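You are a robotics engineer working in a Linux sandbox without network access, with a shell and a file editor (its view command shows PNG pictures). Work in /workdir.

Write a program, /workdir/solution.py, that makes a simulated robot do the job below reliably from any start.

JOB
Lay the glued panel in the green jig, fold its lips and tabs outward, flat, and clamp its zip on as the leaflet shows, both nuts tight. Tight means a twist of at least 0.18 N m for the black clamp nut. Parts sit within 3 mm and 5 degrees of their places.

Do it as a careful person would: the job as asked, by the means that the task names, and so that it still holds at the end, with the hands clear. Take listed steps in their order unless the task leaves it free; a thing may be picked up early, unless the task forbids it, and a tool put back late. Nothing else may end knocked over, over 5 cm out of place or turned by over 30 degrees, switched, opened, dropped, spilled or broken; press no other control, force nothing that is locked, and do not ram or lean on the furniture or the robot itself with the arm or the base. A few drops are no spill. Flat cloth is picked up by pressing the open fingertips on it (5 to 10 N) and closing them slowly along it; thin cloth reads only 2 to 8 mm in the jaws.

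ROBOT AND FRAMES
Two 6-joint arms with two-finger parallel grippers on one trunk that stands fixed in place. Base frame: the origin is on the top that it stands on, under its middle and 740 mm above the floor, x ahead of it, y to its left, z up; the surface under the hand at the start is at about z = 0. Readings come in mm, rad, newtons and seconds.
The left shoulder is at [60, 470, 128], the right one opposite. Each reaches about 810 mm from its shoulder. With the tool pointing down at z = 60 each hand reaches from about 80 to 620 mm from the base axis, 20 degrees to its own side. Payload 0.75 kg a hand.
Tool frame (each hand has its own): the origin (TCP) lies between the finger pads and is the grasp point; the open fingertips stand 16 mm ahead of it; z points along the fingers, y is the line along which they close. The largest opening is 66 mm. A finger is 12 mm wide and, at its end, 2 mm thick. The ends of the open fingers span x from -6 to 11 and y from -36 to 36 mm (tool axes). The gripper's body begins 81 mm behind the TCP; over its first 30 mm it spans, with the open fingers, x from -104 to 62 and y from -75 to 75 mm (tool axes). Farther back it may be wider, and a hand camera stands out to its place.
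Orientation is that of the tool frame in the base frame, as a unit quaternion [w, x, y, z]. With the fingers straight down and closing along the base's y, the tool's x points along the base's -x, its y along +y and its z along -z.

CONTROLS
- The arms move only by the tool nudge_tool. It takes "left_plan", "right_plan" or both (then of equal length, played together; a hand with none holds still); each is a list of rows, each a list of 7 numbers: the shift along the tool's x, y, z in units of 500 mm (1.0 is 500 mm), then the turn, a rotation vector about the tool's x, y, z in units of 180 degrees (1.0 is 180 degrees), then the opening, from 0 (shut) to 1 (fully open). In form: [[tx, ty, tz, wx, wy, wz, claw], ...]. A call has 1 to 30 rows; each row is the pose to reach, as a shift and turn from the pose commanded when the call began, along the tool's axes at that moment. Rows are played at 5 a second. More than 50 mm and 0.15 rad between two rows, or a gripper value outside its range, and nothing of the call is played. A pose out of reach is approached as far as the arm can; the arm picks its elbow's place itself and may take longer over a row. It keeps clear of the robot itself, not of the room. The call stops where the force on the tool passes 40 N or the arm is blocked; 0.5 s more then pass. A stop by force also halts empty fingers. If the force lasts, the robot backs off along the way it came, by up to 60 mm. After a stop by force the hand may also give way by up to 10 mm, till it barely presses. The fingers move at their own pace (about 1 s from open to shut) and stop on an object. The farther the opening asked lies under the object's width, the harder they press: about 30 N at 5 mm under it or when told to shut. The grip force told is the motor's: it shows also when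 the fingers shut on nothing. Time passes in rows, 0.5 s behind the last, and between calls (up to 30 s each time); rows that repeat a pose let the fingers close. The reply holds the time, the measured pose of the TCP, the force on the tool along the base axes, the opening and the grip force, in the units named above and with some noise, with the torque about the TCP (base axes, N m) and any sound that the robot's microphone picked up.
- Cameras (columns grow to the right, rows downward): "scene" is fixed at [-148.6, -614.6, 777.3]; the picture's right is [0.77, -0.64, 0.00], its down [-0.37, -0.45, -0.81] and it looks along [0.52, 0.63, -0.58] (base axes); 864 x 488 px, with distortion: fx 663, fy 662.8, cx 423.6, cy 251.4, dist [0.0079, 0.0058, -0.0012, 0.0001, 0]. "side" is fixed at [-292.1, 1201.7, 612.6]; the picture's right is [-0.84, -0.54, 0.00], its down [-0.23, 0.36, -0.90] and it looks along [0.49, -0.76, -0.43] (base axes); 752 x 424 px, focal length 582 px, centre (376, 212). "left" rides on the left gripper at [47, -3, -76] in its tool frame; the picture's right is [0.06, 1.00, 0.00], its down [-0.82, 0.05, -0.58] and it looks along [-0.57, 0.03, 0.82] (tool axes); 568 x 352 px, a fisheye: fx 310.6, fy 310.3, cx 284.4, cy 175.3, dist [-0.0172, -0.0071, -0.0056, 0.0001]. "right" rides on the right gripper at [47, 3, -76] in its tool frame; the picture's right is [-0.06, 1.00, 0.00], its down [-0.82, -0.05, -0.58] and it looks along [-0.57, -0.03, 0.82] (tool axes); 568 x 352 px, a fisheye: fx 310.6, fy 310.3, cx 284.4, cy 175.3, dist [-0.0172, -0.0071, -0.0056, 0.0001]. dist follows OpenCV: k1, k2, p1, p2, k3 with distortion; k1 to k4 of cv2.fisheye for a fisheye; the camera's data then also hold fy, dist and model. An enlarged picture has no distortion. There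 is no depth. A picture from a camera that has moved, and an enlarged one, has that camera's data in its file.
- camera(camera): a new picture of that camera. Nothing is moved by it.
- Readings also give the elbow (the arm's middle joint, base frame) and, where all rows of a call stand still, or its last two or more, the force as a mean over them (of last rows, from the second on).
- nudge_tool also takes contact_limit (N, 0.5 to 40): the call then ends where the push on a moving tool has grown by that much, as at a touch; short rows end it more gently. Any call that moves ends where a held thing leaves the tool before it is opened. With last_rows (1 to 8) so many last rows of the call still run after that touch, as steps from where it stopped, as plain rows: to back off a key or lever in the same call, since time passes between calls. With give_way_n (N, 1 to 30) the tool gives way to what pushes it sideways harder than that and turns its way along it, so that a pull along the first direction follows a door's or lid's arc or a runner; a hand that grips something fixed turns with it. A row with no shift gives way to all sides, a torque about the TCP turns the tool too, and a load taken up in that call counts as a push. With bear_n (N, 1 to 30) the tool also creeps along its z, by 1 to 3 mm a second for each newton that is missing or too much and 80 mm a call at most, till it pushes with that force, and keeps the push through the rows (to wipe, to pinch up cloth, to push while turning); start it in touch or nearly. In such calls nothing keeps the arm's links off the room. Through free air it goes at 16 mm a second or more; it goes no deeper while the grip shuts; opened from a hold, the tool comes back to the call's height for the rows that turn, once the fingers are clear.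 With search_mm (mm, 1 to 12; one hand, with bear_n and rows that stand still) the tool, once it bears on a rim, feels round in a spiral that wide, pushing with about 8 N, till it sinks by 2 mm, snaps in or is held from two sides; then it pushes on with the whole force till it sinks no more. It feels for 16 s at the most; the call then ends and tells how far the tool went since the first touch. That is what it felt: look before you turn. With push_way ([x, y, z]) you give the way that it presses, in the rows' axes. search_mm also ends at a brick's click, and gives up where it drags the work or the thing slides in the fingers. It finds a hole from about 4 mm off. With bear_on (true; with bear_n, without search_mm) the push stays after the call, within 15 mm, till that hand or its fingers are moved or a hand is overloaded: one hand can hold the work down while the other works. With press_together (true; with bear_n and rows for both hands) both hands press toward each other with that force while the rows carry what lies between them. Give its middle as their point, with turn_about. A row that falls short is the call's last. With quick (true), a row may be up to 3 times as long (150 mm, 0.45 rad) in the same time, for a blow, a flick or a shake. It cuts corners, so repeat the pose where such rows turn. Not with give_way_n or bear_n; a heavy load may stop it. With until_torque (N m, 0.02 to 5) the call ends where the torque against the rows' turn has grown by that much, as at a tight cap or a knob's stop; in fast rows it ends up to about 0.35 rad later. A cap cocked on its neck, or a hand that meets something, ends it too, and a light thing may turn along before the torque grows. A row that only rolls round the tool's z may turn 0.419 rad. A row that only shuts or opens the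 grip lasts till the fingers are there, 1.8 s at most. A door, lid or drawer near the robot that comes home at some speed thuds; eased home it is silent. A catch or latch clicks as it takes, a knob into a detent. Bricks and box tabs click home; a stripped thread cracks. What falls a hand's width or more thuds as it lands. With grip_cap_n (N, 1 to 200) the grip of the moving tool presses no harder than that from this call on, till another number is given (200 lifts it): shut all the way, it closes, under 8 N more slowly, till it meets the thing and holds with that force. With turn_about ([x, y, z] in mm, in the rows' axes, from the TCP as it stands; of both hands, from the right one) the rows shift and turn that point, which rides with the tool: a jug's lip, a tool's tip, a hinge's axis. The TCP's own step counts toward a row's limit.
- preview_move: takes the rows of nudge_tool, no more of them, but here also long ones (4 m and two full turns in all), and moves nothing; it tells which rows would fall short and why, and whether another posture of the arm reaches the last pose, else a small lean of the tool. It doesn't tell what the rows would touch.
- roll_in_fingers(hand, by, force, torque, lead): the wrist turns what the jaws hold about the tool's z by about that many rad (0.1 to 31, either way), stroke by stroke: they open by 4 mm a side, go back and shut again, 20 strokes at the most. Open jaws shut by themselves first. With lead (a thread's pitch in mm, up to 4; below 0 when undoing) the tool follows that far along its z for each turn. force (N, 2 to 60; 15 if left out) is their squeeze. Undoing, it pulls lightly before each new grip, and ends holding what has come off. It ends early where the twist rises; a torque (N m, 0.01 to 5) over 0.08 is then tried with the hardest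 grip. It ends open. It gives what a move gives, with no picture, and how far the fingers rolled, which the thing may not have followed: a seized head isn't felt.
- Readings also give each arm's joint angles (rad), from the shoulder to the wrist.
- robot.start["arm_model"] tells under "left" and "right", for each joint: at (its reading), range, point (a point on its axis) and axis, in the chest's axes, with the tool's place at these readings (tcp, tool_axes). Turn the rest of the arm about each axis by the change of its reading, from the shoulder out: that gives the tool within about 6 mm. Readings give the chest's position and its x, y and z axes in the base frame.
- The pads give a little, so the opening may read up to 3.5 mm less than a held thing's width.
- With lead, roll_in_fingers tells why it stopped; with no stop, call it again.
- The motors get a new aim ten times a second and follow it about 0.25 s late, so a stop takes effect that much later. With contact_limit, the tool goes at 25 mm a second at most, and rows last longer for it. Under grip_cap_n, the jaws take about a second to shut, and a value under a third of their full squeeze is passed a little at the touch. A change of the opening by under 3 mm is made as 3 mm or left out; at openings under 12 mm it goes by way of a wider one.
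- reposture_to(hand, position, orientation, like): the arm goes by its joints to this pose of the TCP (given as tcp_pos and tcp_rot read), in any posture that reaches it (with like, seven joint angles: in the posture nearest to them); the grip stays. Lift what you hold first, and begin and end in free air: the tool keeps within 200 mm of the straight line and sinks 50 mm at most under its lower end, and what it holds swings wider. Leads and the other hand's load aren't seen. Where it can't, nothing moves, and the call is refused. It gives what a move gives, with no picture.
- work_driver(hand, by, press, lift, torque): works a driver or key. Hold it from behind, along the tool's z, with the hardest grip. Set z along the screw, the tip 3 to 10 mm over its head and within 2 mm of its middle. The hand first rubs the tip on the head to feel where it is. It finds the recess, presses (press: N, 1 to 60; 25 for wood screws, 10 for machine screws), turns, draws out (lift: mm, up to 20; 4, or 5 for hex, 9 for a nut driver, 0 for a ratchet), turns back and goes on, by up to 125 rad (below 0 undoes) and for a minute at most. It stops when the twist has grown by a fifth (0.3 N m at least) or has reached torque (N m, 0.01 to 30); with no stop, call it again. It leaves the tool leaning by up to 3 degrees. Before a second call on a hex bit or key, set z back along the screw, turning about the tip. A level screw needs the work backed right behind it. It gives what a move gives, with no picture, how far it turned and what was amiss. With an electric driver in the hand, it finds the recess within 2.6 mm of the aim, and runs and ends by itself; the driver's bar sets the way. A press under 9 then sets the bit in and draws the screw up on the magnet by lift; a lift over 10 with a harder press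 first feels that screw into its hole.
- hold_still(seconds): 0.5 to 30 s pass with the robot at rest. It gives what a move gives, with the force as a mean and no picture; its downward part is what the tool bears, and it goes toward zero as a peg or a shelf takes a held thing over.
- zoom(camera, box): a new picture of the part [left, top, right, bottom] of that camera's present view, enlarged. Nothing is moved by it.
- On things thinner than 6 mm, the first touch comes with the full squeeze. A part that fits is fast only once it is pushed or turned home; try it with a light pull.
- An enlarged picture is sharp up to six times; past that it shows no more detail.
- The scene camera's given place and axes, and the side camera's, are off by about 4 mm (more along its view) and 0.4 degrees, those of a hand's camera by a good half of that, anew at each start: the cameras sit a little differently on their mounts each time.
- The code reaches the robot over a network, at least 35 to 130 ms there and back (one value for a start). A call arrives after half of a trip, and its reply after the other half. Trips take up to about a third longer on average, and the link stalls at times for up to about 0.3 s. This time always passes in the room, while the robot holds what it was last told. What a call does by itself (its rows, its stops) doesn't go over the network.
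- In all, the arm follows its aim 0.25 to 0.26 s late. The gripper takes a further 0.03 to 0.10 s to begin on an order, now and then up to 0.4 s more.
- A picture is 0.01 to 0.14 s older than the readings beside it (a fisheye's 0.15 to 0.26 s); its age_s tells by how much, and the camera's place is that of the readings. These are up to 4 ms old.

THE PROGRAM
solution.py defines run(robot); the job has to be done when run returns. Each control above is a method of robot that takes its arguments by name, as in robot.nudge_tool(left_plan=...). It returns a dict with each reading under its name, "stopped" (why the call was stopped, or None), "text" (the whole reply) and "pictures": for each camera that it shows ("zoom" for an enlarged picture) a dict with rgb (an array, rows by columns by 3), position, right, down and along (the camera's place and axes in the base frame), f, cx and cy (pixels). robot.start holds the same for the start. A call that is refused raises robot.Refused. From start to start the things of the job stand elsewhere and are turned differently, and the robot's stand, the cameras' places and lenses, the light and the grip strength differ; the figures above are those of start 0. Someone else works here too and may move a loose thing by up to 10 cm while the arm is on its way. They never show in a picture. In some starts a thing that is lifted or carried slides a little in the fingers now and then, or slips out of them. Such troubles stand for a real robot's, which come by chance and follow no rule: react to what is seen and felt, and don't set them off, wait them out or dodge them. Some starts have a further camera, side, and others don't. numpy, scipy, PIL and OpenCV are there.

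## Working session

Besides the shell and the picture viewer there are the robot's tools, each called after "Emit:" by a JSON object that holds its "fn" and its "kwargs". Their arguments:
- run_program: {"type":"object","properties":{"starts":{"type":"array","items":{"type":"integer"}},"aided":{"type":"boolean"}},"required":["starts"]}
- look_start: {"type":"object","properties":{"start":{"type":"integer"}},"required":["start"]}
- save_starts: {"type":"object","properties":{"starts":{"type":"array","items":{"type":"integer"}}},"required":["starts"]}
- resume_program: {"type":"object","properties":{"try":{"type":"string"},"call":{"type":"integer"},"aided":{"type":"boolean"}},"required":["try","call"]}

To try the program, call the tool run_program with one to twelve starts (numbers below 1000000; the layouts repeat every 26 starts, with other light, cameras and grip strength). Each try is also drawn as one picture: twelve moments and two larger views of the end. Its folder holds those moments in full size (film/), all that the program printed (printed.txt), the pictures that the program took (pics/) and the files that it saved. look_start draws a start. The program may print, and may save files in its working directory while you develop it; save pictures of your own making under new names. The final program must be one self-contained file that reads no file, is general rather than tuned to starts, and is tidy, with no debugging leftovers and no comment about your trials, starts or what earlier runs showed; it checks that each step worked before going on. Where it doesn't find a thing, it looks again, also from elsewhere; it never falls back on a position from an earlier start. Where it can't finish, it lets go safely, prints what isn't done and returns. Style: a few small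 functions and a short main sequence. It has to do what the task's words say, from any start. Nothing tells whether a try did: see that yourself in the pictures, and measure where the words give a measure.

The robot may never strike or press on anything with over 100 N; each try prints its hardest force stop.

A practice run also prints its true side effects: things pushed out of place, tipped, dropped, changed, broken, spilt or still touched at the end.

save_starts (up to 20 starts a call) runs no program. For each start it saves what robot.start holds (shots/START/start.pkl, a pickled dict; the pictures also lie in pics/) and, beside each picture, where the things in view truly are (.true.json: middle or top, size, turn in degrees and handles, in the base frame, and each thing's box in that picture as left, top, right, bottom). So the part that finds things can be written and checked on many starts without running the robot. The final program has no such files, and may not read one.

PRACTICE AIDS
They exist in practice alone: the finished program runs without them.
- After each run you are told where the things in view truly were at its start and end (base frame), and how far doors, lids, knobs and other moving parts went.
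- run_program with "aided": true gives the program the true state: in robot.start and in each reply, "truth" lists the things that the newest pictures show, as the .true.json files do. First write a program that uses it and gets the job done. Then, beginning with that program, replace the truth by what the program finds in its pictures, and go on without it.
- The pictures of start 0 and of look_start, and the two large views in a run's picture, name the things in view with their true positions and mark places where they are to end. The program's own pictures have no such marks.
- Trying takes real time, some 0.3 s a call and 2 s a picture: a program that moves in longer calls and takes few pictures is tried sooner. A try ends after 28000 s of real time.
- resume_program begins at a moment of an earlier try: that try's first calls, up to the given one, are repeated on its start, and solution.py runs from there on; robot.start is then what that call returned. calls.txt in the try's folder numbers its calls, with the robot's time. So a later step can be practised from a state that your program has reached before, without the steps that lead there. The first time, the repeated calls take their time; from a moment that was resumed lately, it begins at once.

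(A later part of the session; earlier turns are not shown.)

```bash
cd /workdir && cat src/f_job.py
```

```text
# ---------------------------------------------------------------- laying the parts in the jig

PANEL_TOP, FRAME_TOP, BAR_TOP = JIG_TOP + 1.2, 25.5, 40.0
SLIDE = [.3, 2, 2.5, 2.5, .7, .5]                     # how far a thing may slide in the fingers


class Handling:
    """How a part is taken and where it goes.  Heights are those of its underside, in the jig's frame."""

    def __init__(self, width, force, depth, seat, hover, floor, x=0.0, seat_x=0.0, spare=14.0):
        self.width, self.force, self.spare = width, force, spare       # between the fingers; room when they are open
        self.x, self.depth = x, depth                                  # where the fingertips go, in the part's frame
        self.seat, self.hover = shift(seat_x, 0, seat), hover          # its place; the height that clears the guides
        self.floor = floor                                             # how low the fingertips may go there


HANDLING = {
    PANEL: Handling(33.4, 6, 6, JIG_TOP, 35, JIG_TOP - 1, x=52.5, seat_x=-WINDOW_X, spare=7.6),
    ZIP: Handling(30, 8, 6.5, 22.9, 36, PANEL_TOP - 1),
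    FRAME: Handling(34, 8, 5, 24, 32, PANEL_TOP + 1.5),
    PAD: Handling(30, 12, 2, 26, 36, 27.5),
    BAR: Handling(32, 30, 5, 32, STUD_TOP + 4, 30.5),
    NUT: Handling(27, 30, -2, BAR_TOP, STUD_TOP + 4, BAR_TOP),
}


def seats(bench, thing):
    """The part's place in the jig's frame, either way round if it may be.  Frame and pad have to clear the slider."""
    seat = HANDLING[thing.model].seat
    if thing.model in (FRAME, PAD):
        zip_ = inv(bench.jig.pose) @ bench.zip.pose
        seat = level(shift(y=-zip_[1, 3]) @ zip_, seat[2, 3])
    return [seat] if thing.model in (PANEL, ZIP) else [seat, seat @ turn('z', 180)]


def seated(bench, thing, within):
    """Whether the part lies flat in its place.  The zip's ends are hard to see, but it lies flat only between them."""
    def miss():
        return min((to_step(inv(bench.jig.pose @ seat) @ thing.pose) for seat in seats(bench, thing)),
                   key=lambda step: abs(step[5]))

    if norm(miss()[:2]) > 15 or not look_aslant(bench, thing):
        return False
    x, y, z, pitch, _, yaw = miss()
    note('seated?', thing.name, st(from_step(miss())), truth(bench.left, thing))  #DEV
    flat = z < 2.5 and abs(pitch) < rad(.55)
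    return flat and np.hypot(x, y / 6 if thing.model is ZIP else y) < within and abs(yaw) < rad(2)


def tips_of(tool):
    """The height of the lowest corner of the fingertips."""
    return apply(tool, [(TIP_X + x, 0, TIP_Z) for x in (-4, 4)])[:, 2].min()


def grasp_at(model, y, yaw, lean):
    """The tool's pose in a part's frame, with the fingertips as deep as they are to go."""
    grasp = fingertips(np.eye(4), HANDLING[model].x, y, 0, yaw, lean)
    return shift(z=-HANDLING[model].depth - tips_of(grasp)) @ grasp


def choose_grasp(bench, thing, tried):
    """An arm and a grasp (the tool's pose in the thing's frame) that reach both the thing and its seat."""
    how = HANDLING[thing.model]
    offsets = [0, 15, -15] if thing.model is BAR else [0, 15, -15, 30, -30, 45, -45]
    options = [(abs(y) / 30 + (abs(lean) / 10) ** 1.3 + .3 * (yaw * y < 0) + .1 * (yaw > 0)
                + sum(abs(y - other) < 20 for other in tried), y, yaw, lean)
               for y in offsets for yaw in (-90, 90) for lean in range(-40, 31, 5)]
    for bend in (30, 16):
        for _, y, yaw, lean in sorted(options):
            grasp = grasp_at(thing.model, y, yaw, lean)
            for arm in (bench.left, bench.right):
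                for seat in seats(bench, thing):
                    over_seat = shift(z=how.hover + 10 - seat[2, 3]) @ bench.jig.pose @ seat
                    if arm.connects(shift(z=25) @ thing.pose @ grasp, over_seat @ grasp, bend):
                        note('grasp', thing.name, arm.name, y, yaw, lean, bend)  #DEV
                        return bench.use(arm), grasp, seat
    raise Failed(f'no arm reaches both the {thing.name} and the jig')


def pick(bench, arm, thing, grasp, how):
    def above(height):
        return shift(z=height) @ thing.pose @ grasp

    arm.travel(above(34), how.width + how.spare)
    thing.doubt([1, 1, .1, .05, .05, .3])
    picture = arm.take()
    seen = bench.fit_thing(arm, picture, thing, widest=22)
    note('pregrasp', arm.report, st(thing.local))  #DEV
    show(arm, picture, [thing], 'pregrasp_' + thing.name)  #DEV
    if not seen:
        raise Failed(f'the {thing.name} is no longer where it was')
    ready = how.depth + thing.model.height + 7
    arm.move(above(ready), pace=10)
    arm.settle(above(ready), within=.8)
    on_frame = thing.model in (PAD, BAR) and bench.over_jig(thing.pose[:3, 3])
    arm.touch(above(on_frame * np.clip(how.floor - tips_of(above(0)), 0, how.depth + 1.5)))
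    note('down', st(inv(above(0)) @ arm.tool()), arm.force, 'tips', tips_of(inv(thing.pose) @ arm.tool()))  #DEV
    if tips_of(inv(thing.pose) @ arm.tool()) > thing.model.height / 2 + 1.5:
        raise Failed(f"the fingers don't get down to the {thing.name}")
    arm.grip(0, 8, grip_cap_n=how.force)
    note('grip', arm.width, arm.reply[arm.name + '_grip_force'], truth(arm, thing))  #DEV
    if not arm.holds(how.width):
        raise Failed(f'the fingers missed the {thing.name}')
    miss = to_step(inv(thing.pose @ grasp) @ arm.tool())
    thing.put(inv(grasp @ from_step(miss * (1, 0, 1, 0, 1, 0))), [.8, 1, 1, .5, .7, .5], arm)
    arm.move(shift(z=20) @ arm.tool(), pace=5)
    note('lifted', arm.width, truth(arm, thing))  #DEV


def look_in_hand(bench, arm, thing, how):
    """Measure the held thing and the jig under it.  Returns how well the thing fits the picture."""
    if not arm.holds(how.width):
        raise Failed(f'the {thing.name} has slipped out')
    thing.doubt(SLIDE)
    picture = arm.take()
    bench.fit_jig(arm, picture, thing, widest=8)
    seen = bench.fit_thing(arm, picture, thing, widest=22)
    note('in hand', seen, arm.report, st(thing.local), 'in jig', st(inv(bench.jig.pose) @ thing.pose), truth(arm, thing))  #DEV
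    show(arm, picture, [bench.jig, thing], 'inhand_' + thing.name)  #DEV
    return seen


def line_up(bench, arm, thing, how, at):
    """Carry the held thing to just above its place; at(z) is the tool's pose that has it there at height z."""
    arm.travel(at(how.hover + 10), pace=30)
    seen = look_in_hand(bench, arm, thing, how)
    arm.move(at(how.hover), pace=5)
    for _ in range(3):
        arm.settle(at(how.hover))
        aim = at(how.hover)
        seen += look_in_hand(bench, arm, thing, how)
        if norm((aim - at(how.hover))[:2, 3]) < .7:
            break
    if not seen:
        raise Failed(f"the {thing.name} can't be made out in the fingers")


def slip_over_stud(bench, arm, thing, how, at):
    """Lower the held thing till the stud is in its hole; if it lands on the stud's top, line it up again."""
    for _ in range(3):
        line_up(bench, arm, thing, how, at)
        arm.touch(at(STUD_TOP - 9))
        note('over stud', st(inv(bench.jig.pose) @ thing.pose), arm.force, truth(arm, thing))  #DEV
        look_in_hand(bench, arm, thing, how)
        miss = (arm.tool() - at(STUD_TOP - 9))[:3, 3]
        note('miss', miss)  #DEV
        if norm(miss[:2]) < 3 and miss[2] < 5:
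            return
    raise Failed(f"the {thing.name} doesn't go over the stud")


def place(bench, arm, thing, seat, how):
    def at(z, y=0.0, tilt=0.0):
        return bench.jig.pose @ shift(0, y, z) @ turn('x', tilt) @ shift(z=-seat[2, 3]) @ seat @ inv(thing.local)

    approach = slip_over_stud if thing.model is BAR else line_up
    approach(bench, arm, thing, how, at)
    last = at(seat[2, 3])
    if thing.model in (ZIP, PAD):
        # One end dips into its pocket and is pushed up to the wall; then the other end has room.
        side = -np.sign((inv(bench.jig.pose) @ arm.tool())[1, 0])
        arm.move(at(how.hover, -4 * side), at(33, -4 * side, -3 * side), pace=3)
        note('dipped', st(inv(bench.jig.pose) @ thing.pose), arm.force, truth(arm, thing))  #DEV
        arm.move(at(33, 2.5 * side, -3 * side), pace=2, free=False)
        note('pushed', st(inv(bench.jig.pose) @ thing.pose), arm.force, truth(arm, thing))  #DEV
        spare = max(2, how.floor - tips_of(last))
        last = at(seat[2, 3] + spare, 2 * side, -side * np.degrees((spare - 1) / thing.model.corners[:, 1].max()))
    last = shift(z=max(-1, how.floor - tips_of(last))) @ last
    arm.touch(last)
    if thing.model is FRAME:                          # no guide corrects its place; seen end on, it seems a little near
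        arm.settle(last @ shift(.6))
    for _ in range(3):                                # the opening fingers mustn't drag the frame
        if thing.model in (PAD, BAR) and tips_of(arm.tool()) < FRAME_TOP + 1:
            note('too low', tips_of(arm.tool()))  #DEV
            arm.move(shift(z=1.5) @ arm.tool(), pace=2, free=False)
    note('tips', tips_of(arm.tool()))  #DEV
    note('lowered', st(inv(bench.jig.pose) @ thing.pose), arm.force, truth(arm, thing))  #DEV
    arm.grip(how.width + 6, 5)
    note('released', truth(arm, thing))  #DEV
    thing.put(bench.jig.pose @ seat, SEEN_SPREAD)
    arm.move(shift(z=25) @ arm.tool(), pace=8)


def let_go(arm):
    arm.grip(max(arm.width + 6, arm.opening), 5)
    arm.move(arm.raised(arm.tool()), pace=10)


def put_back(arm, thing, origin):
    """Put down what is still in the hand where it came from, and go up."""
    if thing.holder and arm.holds(HANDLING[thing.model].width):
        with suppress(Failed):
            arm.travel(shift(z=15) @ origin, pace=30)
        arm.touch(shift(z=(origin - arm.tool())[2, 3]) @ arm.tool())
    if thing.holder:
        thing.put(level(thing.pose, 0 if thing.model is NUT else REST_TOP), SEEN_SPREAD)
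    let_go(arm)


def carry(bench, arm, thing, grasp, deliver):
    """One attempt to pick a thing up and deliver it.  False if this grasp doesn't take it or doesn't reach."""
    origin, held = thing.pose @ grasp, False
    try:
        pick(bench, arm, thing, grasp, HANDLING[thing.model])
        held = True
        deliver()
    except Failed as trouble:
        print('Trying again:', trouble)
        note('trouble', trouble, arm.width, truth(arm, thing))  #DEV
        put_back(arm, thing, origin)
        return held and not isinstance(trouble, OutOfReach)
    return True


def lay_flat(bench, thing):
    """A pad or bar that leans on an edge goes back on its rest.  It may stand on edge there, so a finger tips it."""
    arm, middle = bench.use(bench.left), level(thing.pose @ shift(z=thing.model.height / 2), 0)
    yaw = min((-90, 90), key=lambda yaw: abs(wrap(yaw_of(middle) + yaw - arm.azimuth(middle @ DOWN))))
    arm.travel(fingertips(middle, z=45, yaw=yaw), 42)
    arm.settle(fingertips(middle, z=45, yaw=yaw), within=.8)
    arm.touch(fingertips(middle, z=2, yaw=yaw))
    arm.grip(0, 8, grip_cap_n=20)
    note('leaning grip', arm.width, tips_of(arm.tool()), truth(arm, thing))  #DEV
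    rest = shift(*bench.origins[thing][:3, 3]) @ turn('z', yaw_of(bench.jig.pose))
    inward = 20 if thing.model is PAD else -20
    arm.travel(fingertips(rest, inward, z=20, yaw=-90), pace=20)
    note('leaning carried', arm.width, truth(arm, thing))  #DEV
    arm.touch(fingertips(rest, inward, z=1, yaw=-90))
    arm.grip(44, 6)
    note('leaning released', tips_of(arm.tool()), truth(arm, thing))  #DEV
    arm.move(fingertips(rest, inward, z=20, yaw=-90), fingertips(rest, -inward, z=20, yaw=-90), pace=5)
    note('leaning swept', truth(arm, thing))  #DEV
    thing.put(rest, SEEN_SPREAD)


def lay(bench, thing):
    """Bring a part to its seat in the jig, and see that it lies there."""
    how, tried = HANDLING[thing.model], []
    for attempt in range(9):
        locate(bench, thing)
        bench.origins.setdefault(thing, thing.pose)
        if leans(thing):
            lay_flat(bench, thing)
            continue
        if seated(bench, thing, min(1.5 + .2 * attempt, 2.8)):
            return bench.stack.add(thing)
        arm, grasp, seat = choose_grasp(bench, thing, tried)
        suits = carry(bench, arm, thing, grasp, lambda: place(bench, arm, thing, seat, how))
        tried = [] if suits else tried + [grasp[1, 3]]
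    raise Failed(f"the {thing.name} can't be brought to its place")


# ---------------------------------------------------------------- folding

LIP_HINGE, TAB_HINGE = 5.6, 85.0                      # from the middle of the window


def fold(arm, hinge, yaw):
    """Shut fingertips go down inside a flap, sweep it outward (along x) and press it flat with their whole width."""
    def at(x, z):
        return fingertips(hinge, x, 0, z, yaw)

    arm.move(at(-3.5, 14), pace=25)
    arm.settle(at(-3.5, 14), within=1.2)
    arm.move(at(-3.5, 5.5), at(2.5, 4), at(2.5, -2), pace=2, free=False)
    note('fold', apply(inv(hinge) @ arm.tool(), (TIP_X, 0, TIP_Z)), arm.force, lips(arm.robot))  #DEV
    arm.move(at(2.5, 14), pace=5)


def window_of(panel):
    return level(panel.pose @ shift(WINDOW_X), JIG_TOP)


def folded(bench, arm, side):
    """Seen from above one end of the window, the dark lips and the tab reach this far out only if they lie flat."""
    go_to_view(arm, window_of(bench.panel) @ shift(y=side * 88), 110, [0])
    picture = arm.take()
    bench.fit_jig(arm, picture, bench.panel, widest=8)
    bench.fit_thing(arm, picture, bench.panel, widest=8)
    edges = [[(x, side * y, 2) for x, y in [(9.7, 65), (-9, 65), (0, 89)]]]
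    note('folded', side, arm.report, look_up(arm, picture, picture.tones[0], apply(window_of(bench.panel), edges)), lips(arm.robot))  #DEV
    show(arm, picture, [bench.jig, bench.panel], 'folded')  #DEV
    return (look_up(arm, picture, picture.colour('dark'), apply(window_of(bench.panel), edges)) > .5).all()


def lay_and_fold(bench):
    lay(bench, bench.panel)
    arm, window = bench.use(bench.left), window_of(bench.panel)
    arm.travel(fingertips(window, z=14), 0)
    for way, distance, yaw in [(0, LIP_HINGE, 0), (180, LIP_HINGE, 180), (90, TAB_HINGE, 180), (-90, TAB_HINGE, 0)]:
        fold(arm, window @ turn('z', way) @ shift(distance), yaw)
    bench.panel.doubt([1, 1, 0, 0, 0, .5])
    if not all([folded(bench, arm, side) for side in (-1, 1)]):
        raise Failed("the lips and tabs don't all lie flat")
```

```bash
cd /workdir && cat src/e_find.py
```

```text
# ---------------------------------------------------------------- finding things

TABLE_MIDDLE, TABLE_RADIUS = (330, 150), 480
SEEN_SPREAD = [15, 15, 6, 3, 2, 5]


class Bench:
    """The cameras, the arms and the things, with all that is believed about them."""

    def __init__(self, robot):
        self.robot, self.belief = robot, Belief()
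        self.scene = Camera(robot, self.belief, 'scene')
        self.jig, self.panel, self.zip, self.frame, self.pad, self.bar, *self.nuts = [
            Thing(self.belief, model) for model in (JIG, PANEL, ZIP, FRAME, PAD, BAR, NUT, NUT)]
        self.left, self.right = [Arm(robot, self.belief, name, self.jig) for name in ('left', 'right')]
        self.stack, self.origins = set(), {}              # the things that are in place; where each first lay

    def park(self, arm):
        place = fingertips(shift(*arm.pivots[0][:2]), x=230, z=190)
        if norm(arm.tool()[:3, 3] - place[:3, 3]) > 40:
            arm.travel(place, MAX_OPENING)

    def use(self, arm):
        """The other arm gets out of the way."""
        self.park(self.left if arm is self.right else self.right)
        return arm

    def over_jig(self, point):
        return outside_jig(apply(inv(self.jig.pose), point)) < 0

    def fit_jig(self, arm, picture, thing=None, **options):
        covers = [part.solid for part in self.stack | {thing} if part]
        return fit(arm, picture, self.jig, covers, **options)

    def fit_thing(self, camera, picture, thing, **options):
        """The black zip's ends can't be told from the shadows in the pockets."""
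        shadows = [(self.jig.pose @ turn('z', yaw), POCKET.hull) for yaw in (0, 180) if thing.model is ZIP]
        return fit(camera, picture, thing, [] if thing.holder else shadows, **options)

    def arm_for(self, point):
        return self.use(self.left if point[1] > -25 or norm((point - self.left.pivots[0])[:2]) < 560 else self.right)


def outside_jig(point):
    """How far a point (in the jig's frame) lies outside the jig's outline."""
    return -cv2.pointPolygonTest(JIG.corners.astype(np.float32), (float(point[0]), float(point[1])), True)


def fingertips(T, x=0.0, y=0.0, z=0.0, yaw=0.0, lean=0.0):
    """The tool's pose with its fingertips at a point of T.  At yaw 0 the camera looks, and the wrist leans, to x."""
    return T @ shift(x, y, z) @ turn('z', yaw) @ turn('y', lean) @ DOWN @ shift(-TIP_X, 0, -TIP_Z)


def go_to_view(arm, T, height, yaws):
    """Look at the origin of T from above, leaning toward the shoulder where it is far."""
    way = np.degrees(np.arctan2(*(T[:3, 3] - arm.pivots[0])[1::-1]))
    for lean in range(0, 61, 10):
        for yaw in sorted(yaws, key=lambda yaw: abs(wrap(yaw_of(T) + yaw - way))):
            leaning = shift(*T[:3, 3]) @ turn('z', way) @ turn('y', -lean)
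            view = fingertips(leaning, z=height, yaw=yaw_of(T) + yaw - way)
            if arm.reaches(view, 25):
                return arm.travel(arm.raised(view), MAX_OPENING)
    raise OutOfReach('a thing lies too far away')


def lookouts(bench):
    """Cameras that show the table from one place after another."""
    for arm in (bench.right, bench.left):
        bench.park(arm)
    yield bench.scene
    for arm, x, y in [(bench.left, 260, 250), (bench.left, 380, 380), (bench.right, 280, -100)]:
        for yaw in (0, -45, -90, -135, 45, 90, 135):
            with suppress(OutOfReach):
                go_to_view(bench.use(arm), shift(x, y), 210, [yaw])
            yield arm


def sightings(camera, picture, thing, z, centre, radius, count=4):
    """Poses at which the thing's outline may be in the picture, the best first."""
    model = thing.model
    yaws = {JIG: range(-45, 46, 5), PANEL: range(-180, 180, 6), NUT: [0]}.get(model, range(-90, 90, 5))
    return candidates(camera, picture, model, z, centre, radius, yaws, count)


def leans(thing):
    return tilt_of(thing.pose) > 25


def recognise(bench, camera, picture, thing, T, least, widest=22):
    """How well the thing fits the picture, beginning at the pose T.  One nut isn't taken for the other."""
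    thing.put(T, {JIG: [15, 15, .1, .02, .02, 4], NUT: [15, 15, 7, .1, .1, .1]}.get(thing.model, SEEN_SPREAD))
    thing.doubt([0, 0, 0, 0, 10 * leans(thing), 0])
    share = bench.fit_thing(camera, picture, thing, least=least, widest=8 if camera is bench.scene else widest)
    others = [nut for nut in bench.nuts if nut.known and nut is not thing and thing.model is NUT]
    thing.known = share > 0 and all(norm((nut.pose - thing.pose)[:2, 3]) > 24 for nut in others)
    note('recognise', thing.name, camera.name, camera.report, thing.known, st(thing.local))  #DEV
    return share * thing.known


def slider_end(arm, picture, zip_):
    """1 or -1 for the end of the zip that has the slider, which is wider than the teeth; 0 if it can't be told."""
    widths = []
    for side in (1, -1):
        points = [[(x, side * y, 3) for x in np.arange(-11, 11.1, .5)] for y in range(73, 81)]
        across = look_up(arm, picture, picture.rgb, apply(zip_.pose, points)).mean(0)
        contrast = np.maximum(norm(across - np.median(across[np.r_[:6, -6:0]], 0), axis=1) - 2, 0)
        widths.append(.5 * contrast.sum() / max(contrast.max(), 6))
    note('slider', widths)  #DEV
    return int(np.sign(widths[0] - widths[1])) if abs(widths[0] - widths[1]) > 1.8 else 0


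def make_out(bench, arm, picture, thing, expected):
    """Fit the thing where it is expected, else wherever it shows nearby.  A pad or bar may lean on an edge."""
    flat = [expected] + sightings(arm, picture, thing, expected[2, 3], expected[:2, 3], 120)
    guesses = [(expected, .9, 6)]
    if thing.model in (PAD, BAR):
        guesses += [(T, .85) for T in flat + [T @ turn('y', roll) for T in flat[:2] for roll in (35, -35, 60, -60)]]
    return any(recognise(bench, arm, picture, thing, *guess) for guess in guesses + [(T, .6) for T in flat])


def examine(bench, thing):
    """Measure the pose of a thing from close above the place where it is thought to be."""
    for _ in range(3):
        expected = level(thing.pose, thing.pose[2, 3])
        arm = bench.arm_for(expected[:3, 3])
        if thing.model is NUT:
            go_to_view(arm, expected, 110, range(0, 360, 30))
        else:
            go_to_view(arm, expected, 140, [0, 180])
        picture = arm.take()
        bench.fit_jig(arm, picture, thing, widest=11)
        found = make_out(bench, arm, picture, thing, expected)
        show(arm, picture, [bench.jig, thing], 'examine_' + thing.name)  #DEV
        if not found:
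            break
        moved = to_step(inv(expected) @ thing.pose)
        if norm(moved[:2]) < 25 and abs(wrap(np.degrees(moved[5]), 180)) < 25:
            if not bench.over_jig(thing.pose[:3, 3]):
                thing.rests_at(0 if thing.model is NUT or thing.pose[2, 3] < REST_TOP / 2 else REST_TOP)
            if thing.model is not ZIP:
                return True
            end = slider_end(arm, picture, thing)
            if end < 0:
                thing.reverse()
            if end:
                return True
    thing.known = False
    return False


def look_aslant(bench, thing):
    """A second view of a thing in the jig, which tells how high its ends lie."""
    arm = bench.use(bench.left)
    arm.travel(fingertips(bench.jig.pose @ shift(0, 0, JIG_TOP) @ turn('y', -25), x=15, z=125), MAX_OPENING)
    picture = arm.take()
    bench.fit_jig(arm, picture, thing, widest=11)
    seen = bench.fit_thing(arm, picture, thing, widest=16)
    note('aslant', thing.name, arm.report, seen)  #DEV
    show(arm, picture, [bench.jig, thing], 'aslant_' + thing.name)  #DEV
    return seen


def locate(bench, thing):
    """Find a thing: where it was, else wherever a camera shows its like."""
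    if thing.known and examine(bench, thing):
        return
    tried = []
    for camera in lookouts(bench):
        picture = camera.take()
        z, least = (0, .6) if thing.model is NUT else (REST_TOP, .35)
        fits = [(recognise(bench, camera, picture, thing, T, least), thing.pose)
                for T in sightings(camera, picture, thing, z, TABLE_MIDDLE, TABLE_RADIUS, 8)]
        best = [T for share, T in sorted(fits, key=lambda entry: -entry[0])[:3] if share]
        for T in sorted(best, key=lambda T: bench.over_jig(T[:3, 3])):
            if all(norm((T - other)[:2, 3]) > 60 for other in tried):
                tried.append(T)
                thing.put(T, SEEN_SPREAD)
                with suppress(OutOfReach):
                    if examine(bench, thing):
                        return
    thing.known = False
    raise Failed(f'the {thing.name} was not found')


def calibrate(bench, arm, views):
    """Learn the arm's offsets from pictures of the jig."""
    jig, good = bench.jig, 0
    bench.use(arm)
    for x, y, height, yaw in views:
        go_to_view(arm, jig.pose @ shift(x, y), height, [yaw, yaw + 180])
        picture = arm.take()
        seen = candidates(arm, picture, JIG, 0, jig.pose[:2, 3], 40, yaw_of(jig.pose) + np.arange(-8, 9, 1.5), 1)
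        steps = [step_to_see(arm, picture, jig, T) for T in seen if not good] + [None]
        good += any(bench.fit_jig(arm, picture, first_step=step) for step in steps)
        note('calibrate', arm.name, arm.report, good, st(jig.local), np.degrees(arm.offsets), st(arm.mount))  #DEV
        show(arm, picture, [jig], 'calibrate')  #DEV
    if good < 2:
        raise Failed(f"the {arm.name} hand's camera doesn't make out the jig")


def survey(bench):
    """Find the jig and calibrate both arms on it."""
    for camera in lookouts(bench):
        picture = camera.take()
        if any(recognise(bench, camera, picture, bench.jig, T, .45)
               for T in sightings(camera, picture, bench.jig, 0, TABLE_MIDDLE, TABLE_RADIUS)):
            break
    else:
        raise Failed('the jig was not found')
    calibrate(bench, bench.left, [(-110, 0, 210, 0), (-70, -10, 130, 45), (-80, 0, 110, -30), (-60, 70, 150, -90),
                                  (-20, -90, 90, -90)])
    calibrate(bench, bench.right, [(-60, -100, 200, 90), (-40, -120, 120, 45), (-20, -110, 100, 135),
                                   (0, -90, 90, -70)])
```

```bash
cd /workdir && cat src/a_base.py src/b_models.py src/g_nuts.py src/h_main.py
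```

```text
"""Zip window job: lay the panel in the jig, fold its flaps, stack zip, frame, pad and bar, tighten the nuts.

Lengths are mm, poses are 4x4 matrices.  Every thing has its own frame: z up from its underside, y along its length.
Models of the things are fitted to the edges in the pictures.  One Kalman filter holds their poses together with the
arms' joint offsets and the cameras' mounting errors, so each picture also calibrates the arm that took it.
"""
from contextlib import suppress

import cv2
import numpy as np
from scipy.spatial import ConvexHull
from scipy.spatial.transform import Rotation

inv = np.linalg.inv
norm = np.linalg.norm
rad = np.radians


class Failed(Exception):
    """A step can't be finished."""


class OutOfReach(Failed):
    """An arm can't get to a pose; it hasn't moved."""


# ---------------------------------------------------------------- geometry

def pose(rotation=None, position=(0, 0, 0)):
    T = np.eye(4)
    T[:3, 3] = position
    if rotation is not None:
        u, _, vt = np.linalg.svd(rotation)
        T[:3, :3] = u @ vt
    return T


def shift(x=0.0, y=0.0, z=0.0):
    return pose(None, (x, y, z))


def turn(axis, degrees):
    return pose(Rotation.from_euler(axis, degrees, degrees=True).as_matrix())


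def from_step(step):
    """Pose from a shift and a rotation vector."""
    T = shift(*step[:3])
    T[:3, :3] = cv2.Rodrigues(np.array(step[3:], float))[0]
    return T


def to_step(T):
    return np.r_[T[:3, 3], Rotation.from_matrix(T[:3, :3]).as_rotvec()]


def apply(T, points):
    return np.asarray(points, float) @ T[:3, :3].T + T[:3, 3]


def adjoint(T):
    R = T[:3, :3]
    return np.block([[R, np.cross(T[:3, 3], R.T).T], [np.zeros((3, 3)), R]])


def yaw_of(T):
    return np.degrees(np.arctan2(T[1, 0], T[0, 0]))


def tilt_of(T):
    return np.degrees(np.arccos(np.clip(abs(T[2, 2]), 0, 1)))


def wrap(degrees, period=360):
    return (degrees + period / 2) % period - period / 2


def level(T, z):
    """The pose laid flat at height z."""
    return shift(T[0, 3], T[1, 3], z) @ turn('z', yaw_of(T))


def between(A, B, part):
    return A @ from_step(part * to_step(inv(A) @ B))


def rectangle(half_x, half_y, x=0.0, y=0.0, radius=0.0):
    """Counter-clockwise outline, with rounded corners if a radius is given."""
    outline = []
    for k, (sx, sy) in enumerate([(1, 1), (-1, 1), (-1, -1), (1, -1)]):
        for a in rad(90 * k + np.linspace(0, 90, 7 if radius else 1)):
            outline.append((x + sx * (half_x - radius) + radius * np.cos(a),
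                            y + sy * (half_y - radius) + radius * np.sin(a)))
    return np.array(outline)


def circle(radius, x=0.0, y=0.0, corners=12):
    a = np.arange(corners) * 2 * np.pi / corners
    return np.c_[x + radius * np.cos(a), y + radius * np.sin(a)]


def lifted(outline, z):
    return np.c_[outline, np.full(len(outline), float(z))]


# ---------------------------------------------------------------- what the things look like

def ramp(value, low, high):
    return np.clip((value - low) / (high - low), 0, 1)


# How well a pixel fits a colour.  The arguments are logarithms relative to the table's colour:
# brightness, red over green, blue over green.
COLOURS = {
    'green': lambda l, r, b: ramp(-r, .10, .22) * ramp(-r - b, .08, .22) * ramp(-l, .05, .25),
    'red': lambda l, r, b: ramp(r, .38, .55) * ramp(r + b, .2, .4),
    'black': lambda l, r, b: ramp(-l, .65, .95) * (1 - ramp(abs(r), .14, .26)),
    'grey': lambda l, r, b: ramp(-l, .4, .6) * (1 - ramp(abs(r), .12, .22)),
    'charcoal': lambda l, r, b: COLOURS['grey'](l, r, b) * ramp(np.maximum(b, -.2 * l - .15), .03, .08),
    'pale': lambda l, r, b: ramp(b - r, .03, .09) * ramp(l, -.6, -.4) * ramp(b, -.02, .03),
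    'white': lambda l, r, b: ramp(l + 1.5 * b, .08, .22) * ramp(l, -.15, 0),
    'metal': lambda l, r, b: ramp(b - r, .01, .06) * ramp(l, -.85, -.6) * ramp(r, -.2, -.12),
    'dark': lambda l, r, b: ramp(-l, .5, .8),
    'bright': lambda l, r, b: ramp(l, -1.0, -.7),
}
SHADES = {'black': -1, 'grey': -1, 'metal': 1}        # darker than their own shadows; lighter than the grey panel


class Outline:
    """Edges of an upright prism, with a colour on their left.  Seen sides of a solid one count as that colour."""

    def __init__(self, corners, top, colour, bottom=None, closed=True, beyond=None, spacing=4.0):
        corners = np.array([(*corner, top)[:3] for corner in corners], float)
        self.bottom, self.colour, self.beyond = bottom, colour, beyond
        points, ways = [], []
        for a, b in list(zip(corners, np.roll(corners, -1, 0)))[:None if closed else -1]:
            count = max(1, int(norm(b - a) / spacing), min(12, int(norm(b - a) / 2.5)))
            points += [a + (b - a) * (k + .5) / count for k in range(count)]
            ways += [(b - a) / norm(b - a)] * count
        self.points, self.ways = np.array(points), np.array(ways)
        self.ends = abs(self.ways[:, 0]) > .7

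    def seen_from(self, eye):
        points = self.points.copy()
        if self.bottom is not None:
            points[np.cross(eye - points, self.ways)[:, 2] > 0, 2] = self.bottom
        return points


class Model:
    def __init__(self, name, colour, corners, height, outlines, hole=None):
        self.name, self.colour, self.corners, self.height = name, colour, np.array(corners), height
        self.outlines, self.hole = outlines, hole
        self.hull = ConvexHull(np.r_[lifted(corners, 0), lifted(corners, height)]).equations


JIG_TOP, REST_TOP, STUD_Y, STUD_TOP, BLOCK_TOP = 20.0, 14.0, 135.0, 53.4, 31.3
WINDOW_X = 30.5                                       # from the middle of the panel to that of its window


def jig_model():
    corners = [(53.3, -155.5), (53.3, 155.5), (-114.3, 155.5), (-114.3, 40.5), (-70.3, 40.5), (-70.3, -40.5),
               (-114.3, -40.5), (-114.3, -155.5)]
    outlines = [Outline(corners, JIG_TOP - .5, 'green', 0, beyond='bright')]
    for s in (1, -1):
        block = s * np.array([(-22, 107), (-22, 149), (22, 149), (22, 107)])
        outlines.append(Outline(block, BLOCK_TOP, 'green', closed=False, beyond='bright'))
        outlines += [Outline(circle(4.85, x, s * 142)[::-1], JIG_TOP + .5, 'green', beyond='bright')
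                     for x in (-100.5, 39.5)]
    return Model('jig', 'green', corners, JIG_TOP, outlines)


def strip_model(name, colour, half_x, half_y, height, solid, slot=None, holes=()):
    corners = rectangle(half_x, half_y)
    outlines = [Outline(corners, height, colour, 0 if solid else None)]
    outlines += [Outline(hole[::-1], height, colour) for hole in holes]
    return Model(name, colour.split()[0], corners, height, outlines, slot)


def panel_model():
    corners = rectangle(69.5, 105, radius=22)
    return Model('panel', 'pale', corners, 1.2, [Outline(corners, 1.2, 'pale')], rectangle(6.5, 86, WINDOW_X))


def nut_model():
    return Model('nut', 'charcoal', circle(14), 15, [Outline(circle(13.72, corners=24), 14.3, 'grey', .7)])


def fingertips_model():
    """The inner edges of the fully open fingers, in the tool's frame."""
    edge = np.array([(7.6, 33.1, 16), (-1.6, 33.1, 16), (-8.4, 34.9, -4)])
    outlines = [Outline(corners, 0, 'dark', closed=False, spacing=9) for corners in (edge, edge[::-1] * (1, -1, 1))]
    return Model('fingertips', 'dark', rectangle(5, 33), 16, outlines)


JIG, PANEL, NUT, FINGERTIPS = jig_model(), panel_model(), nut_model(), fingertips_model()
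POCKET = Model('pocket', None, rectangle(18, 8, 0, 119), BLOCK_TOP, [])
SLOT = rectangle(5.8, 85)
ZIP = strip_model('zip', 'black', 15, 116, 1, True)
FRAME = strip_model('frame', 'white pale', 17, 98, 2, True, SLOT, [SLOT])
PAD = strip_model('pad', 'red', 14.7, 116, 6, True, SLOT)
BAR = strip_model('bar', 'metal', 16, 149, 8, False, holes=[circle(3.5, 0, y) for y in (STUD_Y, -STUD_Y)])

# The finger on the tool's +y side, measured from the inner edge of its tip.
TIP_X, TIP_Z = 3.0, 16.0
FINGER = ConvexHull([(TIP_X + s * x, y, z) for s in (1, -1) for x, y, z in
                     [(5.2, 0, TIP_Z), (5.2, 1.5, TIP_Z), (29, 4, -46), (29, 22, -46), (32, 4, -54), (32, 23, -54),
                      (22, 5, -81), (22, 23, -81)]]).equations


# ---------------------------------------------------------------- the nuts

NUT_OPENING = 38.0
TIGHT, SNUG = .27, .38                                # the least and the aim, in N m; the wrist's friction takes .05
HAND = np.array([(x, side * y, z) for side in (1, -1) for left, right, y, z in      # its outside, open round a nut
                 [(-3, 9, 23, 16), (-10, 16, 29, -2), (-26, 32, 44, -46), (-104, 70, 75, -81), (-104, 70, 25, -81)]
                 for x in np.linspace(left, right, 5)])


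def slide_out(arm, top, distance):
    """Shut fingertips press on a nut's top, behind its middle lest it tip, and slide it along -x."""
    def at(x, z):
        return fingertips(top, x=7 + x, z=z, yaw=-90)

    arm.travel(at(0, 9), 0)
    arm.settle(at(0, 9))
    arm.touch(at(0, -2))
    note('drag', (arm.tool() - at(0, 0))[:3, 3], arm.force, '')  #DEV
    arm.move(at(0, -4), at(-distance, -4), pace=4, free=False)
    note('dragged', (arm.tool() - at(-distance, 0))[:3, 3], arm.force, [(t['centre'], t.get('tilt')) for t in ROBOT.last.get('truth', []) if 'nut' in t['name']])  #DEV
    arm.move(shift(z=20) @ arm.tool(), pace=8)


def clear_notch(bench):
    """A nut in the jig's notch would be shut in by the panel."""
    arm, nut, notch = bench.use(bench.left), bench.nuts[0], bench.jig.pose @ shift(-100)
    for _ in range(5):
        go_to_view(arm, notch, 90, [0])
        picture = arm.take()
        bench.fit_jig(arm, picture, widest=11)
        found = any(recognise(bench, arm, picture, nut, T, .35)
                    for T in sightings(arm, picture, nut, 0, notch[:2, 3], 36))
        show(arm, picture, [bench.jig, nut], 'notch')  #DEV
        nut.known = False
        if not found:
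            return
        nut.rests_at(0)
        x, y, _ = (inv(notch) @ nut.pose)[:3, 3]
        slide_out(arm, notch @ shift(x, y, NUT.height), x + 60)
    raise Failed("a nut can't be got out of the jig's notch")


def crowding(bench, nut, tool):
    """How close the hand comes to the jig, the other nut and the leaflet, whose ends may lie just beside the nut."""
    points = apply(inv(bench.jig.pose) @ tool, HAND)
    x, y, z = points.T
    here, other = [(inv(bench.jig.pose) @ n.pose)[:2, 3] for n in sorted(bench.nuts, key=lambda n: n is not nut)]
    end = np.clip(abs(here[1]) - 40, 165, 260) if here[0] > LEAFLET_FOOT else 260
    gaps = [np.maximum(.8 * (LEAFLET_FOOT + LEAFLET_SLOPE * z - x), abs(y) - end),
            np.maximum([outside_jig(point) for point in points], z - BAR_TOP),
            np.maximum(norm(points[:, :2] - other, axis=1) - 14, z - NUT.height)]
    return sum(np.maximum(25 - gap.min(), 0) ** 2 for gap in gaps) / 20


def nut_seat(bench, arm, stud, start, grasp):
    """The stud's pose, turned so that the arm gets there easily with a nut in this grasp; None if it doesn't."""
    ahead = arm.azimuth(bench.jig.pose @ stud @ DOWN) - yaw_of(bench.jig.pose) + 90
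    ways = [stud @ turn('z', ahead + side * yaw) for yaw in range(0, 151, 30) for side in (1, -1)]
    for bend in (30, 16):
        for seat in ways:
            over_seat = bench.jig.pose @ seat @ shift(z=STUD_TOP + 15) @ grasp
            if arm.reaches(over_seat, bend) and arm.connects(start @ grasp, over_seat, 16):
                return seat
    return None


def choose_nut_grasp(bench, nut, stud, tried):
    """The roomiest way to take the nut.  Its frame is turned so that the fingers close along its x."""
    grasps = {lean: grasp_at(NUT, 8 * np.sin(rad(lean)), -90, lean) for lean in range(-30, 21, 10)}
    poses = {yaw: shift(*nut.pose[:3, 3]) @ turn('z', yaw + 90) for yaw in range(-180, 180, 15)}
    for arm in (bench.left, bench.right):
        ahead = arm.azimuth(nut.pose @ DOWN)
        options = [(crowding(bench, nut, poses[yaw] @ grasps[lean]) + abs(wrap(yaw - ahead)) / 150 + abs(lean) / 8
                    + 20 * sum(abs(wrap(yaw - other, 180)) < 25 for other in tried), yaw, lean)
                   for yaw in poses for lean in grasps]
        for _, yaw, lean in sorted(options):
            if all(arm.reaches(shift(z=z) @ poses[yaw] @ grasps[lean]) for z in (0, 35)):
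                seat = nut_seat(bench, arm, stud, poses[yaw], grasps[lean])
                if seat is not None:
                    note('grasp nut', yaw, lean, _, arm.name)  #DEV
                    nut.put(poses[yaw], [1, 1, .3, .05, .05, .05])
                    return bench.use(arm), grasps[lean], seat, yaw
    raise Failed('no arm reaches both a nut and its stud')


def put_on_stud(bench, arm, nut, seat):
    """Slip the held nut over the stud, down to where the thread begins, and let go of it."""
    slip_over_stud(bench, arm, nut, HANDLING[NUT], lambda z: bench.jig.pose @ seat @ shift(z=z) @ inv(nut.local))
    arm.grip(NUT_OPENING)
    nut.put(bench.jig.pose @ seat @ shift(z=STUD_TOP - 7), [.5, .5, 3, .1, .1, .1])
    bench.stack.add(nut)


def around(bench, stud, yaw):
    """The tool on the stud's axis, with the fingertips just above the bar."""
    return shift(*apply(bench.jig.pose @ stud, (0, 0, BAR_TOP + 3.5 + TIP_Z))) @ turn('z', yaw) @ DOWN


def take_hold(bench, arm, stud):
    """Wind the open hand back, centre it on the stud, and shut it on the nut."""
    arm.roll(arm.joints[5] - 2.4)
    arm.settle(around(bench, stud, yaw_of(arm.tool() @ DOWN)), within=1.2)
    arm.grip(0, grip_cap_n=30)
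    if not arm.holds(HANDLING[NUT].width):
        raise Failed('there is no nut on the stud')


def is_tight(arm):
    """Turn on in small steps; whether the twist gets high enough and stays so."""
    twists = [0, 0, 0]
    while len(twists) < 25 and np.mean(twists[-3:]) < SNUG:
        arm.roll(.035)
        twists.append(arm.twist)
    note('twists', twists)  #DEV
    return np.mean(twists[-3:]) > TIGHT


def screw_down(bench, stud):
    """Turn the nut on this stud stroke by stroke till it is tight."""
    arm = bench.use(bench.left)
    start = around(bench, stud, yaw_of(arm.tool() @ DOWN))
    if norm((start - arm.tool())[:2, 3]) > 15:
        arm.travel(shift(z=25) @ start, NUT_OPENING)
        arm.settle(shift(z=25) @ start, within=1.2)
    arm.move(start, pace=4, opening=NUT_OPENING)
    for _ in range(14):
        take_hold(bench, arm, stud)
        tight = not arm.roll(4.8, until_torque=.12) and is_tight(arm)
        note('stroke', round(arm.joints[5], 2), st(inv(bench.jig.pose @ stud) @ arm.tool())[:3], arm.width, arm.force, arm.twist, tight)  #DEV
        arm.free_wrist(NUT_OPENING)
        if tight:
            return arm.move(shift(z=30) @ arm.tool(), pace=8)
    raise Failed("the nut doesn't get tight")


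def fetch_nut(bench, nut, stud):
    """Find a nut and put it on a stud.  The other one is looked for first, so that the hand keeps clear of it."""
    tried = []
    for other in bench.nuts:
        if other is not nut and not other.known:
            locate(bench, other)
    for _ in range(8):
        locate(bench, nut)
        if norm((inv(bench.jig.pose @ stud) @ nut.pose)[:2, 3]) < 6:
            return bench.stack.add(nut)
        arm, grasp, seat, yaw = choose_nut_grasp(bench, nut, stud, tried)
        suits = carry(bench, arm, nut, grasp, lambda: put_on_stud(bench, arm, nut, seat))
        tried = [] if suits else tried + [yaw]
        if nut in bench.stack:
            return
    raise Failed("a nut can't be put on its stud")


def fasten(bench, nut, stud):
    bench.stack.discard(nut)
    fetch_nut(bench, nut, stud)
    screw_down(bench, stud)


# ---------------------------------------------------------------- the job

def succeeds(bench, step, *arguments):
    """Give a step three tries; after a failed one the hands let go and rise."""
    for _ in range(3):
        try:
            step(bench, *arguments)
            return True
        except (Failed, bench.robot.Refused, np.linalg.LinAlgError) as trouble:
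            print('Trouble:', trouble)
            note('setback', trouble)  #DEV
            for arm in (bench.left, bench.right):
                with suppress(Failed, bench.robot.Refused):
                    let_go(arm)
    return False


def run(robot):
    bench = Bench(robot)
    bench = prepare(bench)  #DEV
    steps = [('find the jig', survey),
             ('clear its notch', clear_notch),
             ('lay the panel and fold its lips and tabs', lay_and_fold),
             *[(f'lay the {part.name}', lay, part) for part in (bench.zip, bench.frame, bench.pad, bench.bar)],
             ('put on and tighten the left nut', fasten, bench.nuts[0], shift(y=STUD_Y)),
             ('put on and tighten the right nut', fasten, bench.nuts[1], shift(y=-STUD_Y))]
    steps = steps[FIRST:LAST]  #DEV
    while steps and succeeds(bench, *steps[0][1:]):
        save(bench, steps[0][0])  #DEV
        steps.pop(0)
    for arm in (bench.left, bench.right):
        succeeds(bench, Bench.park, arm)
    if steps:
        print('Not done:', '; '.join(step[0] for step in steps))
    else:
        print('The zip is clamped and both nuts are tight.')
    finish(bench, steps)  #DEV
```

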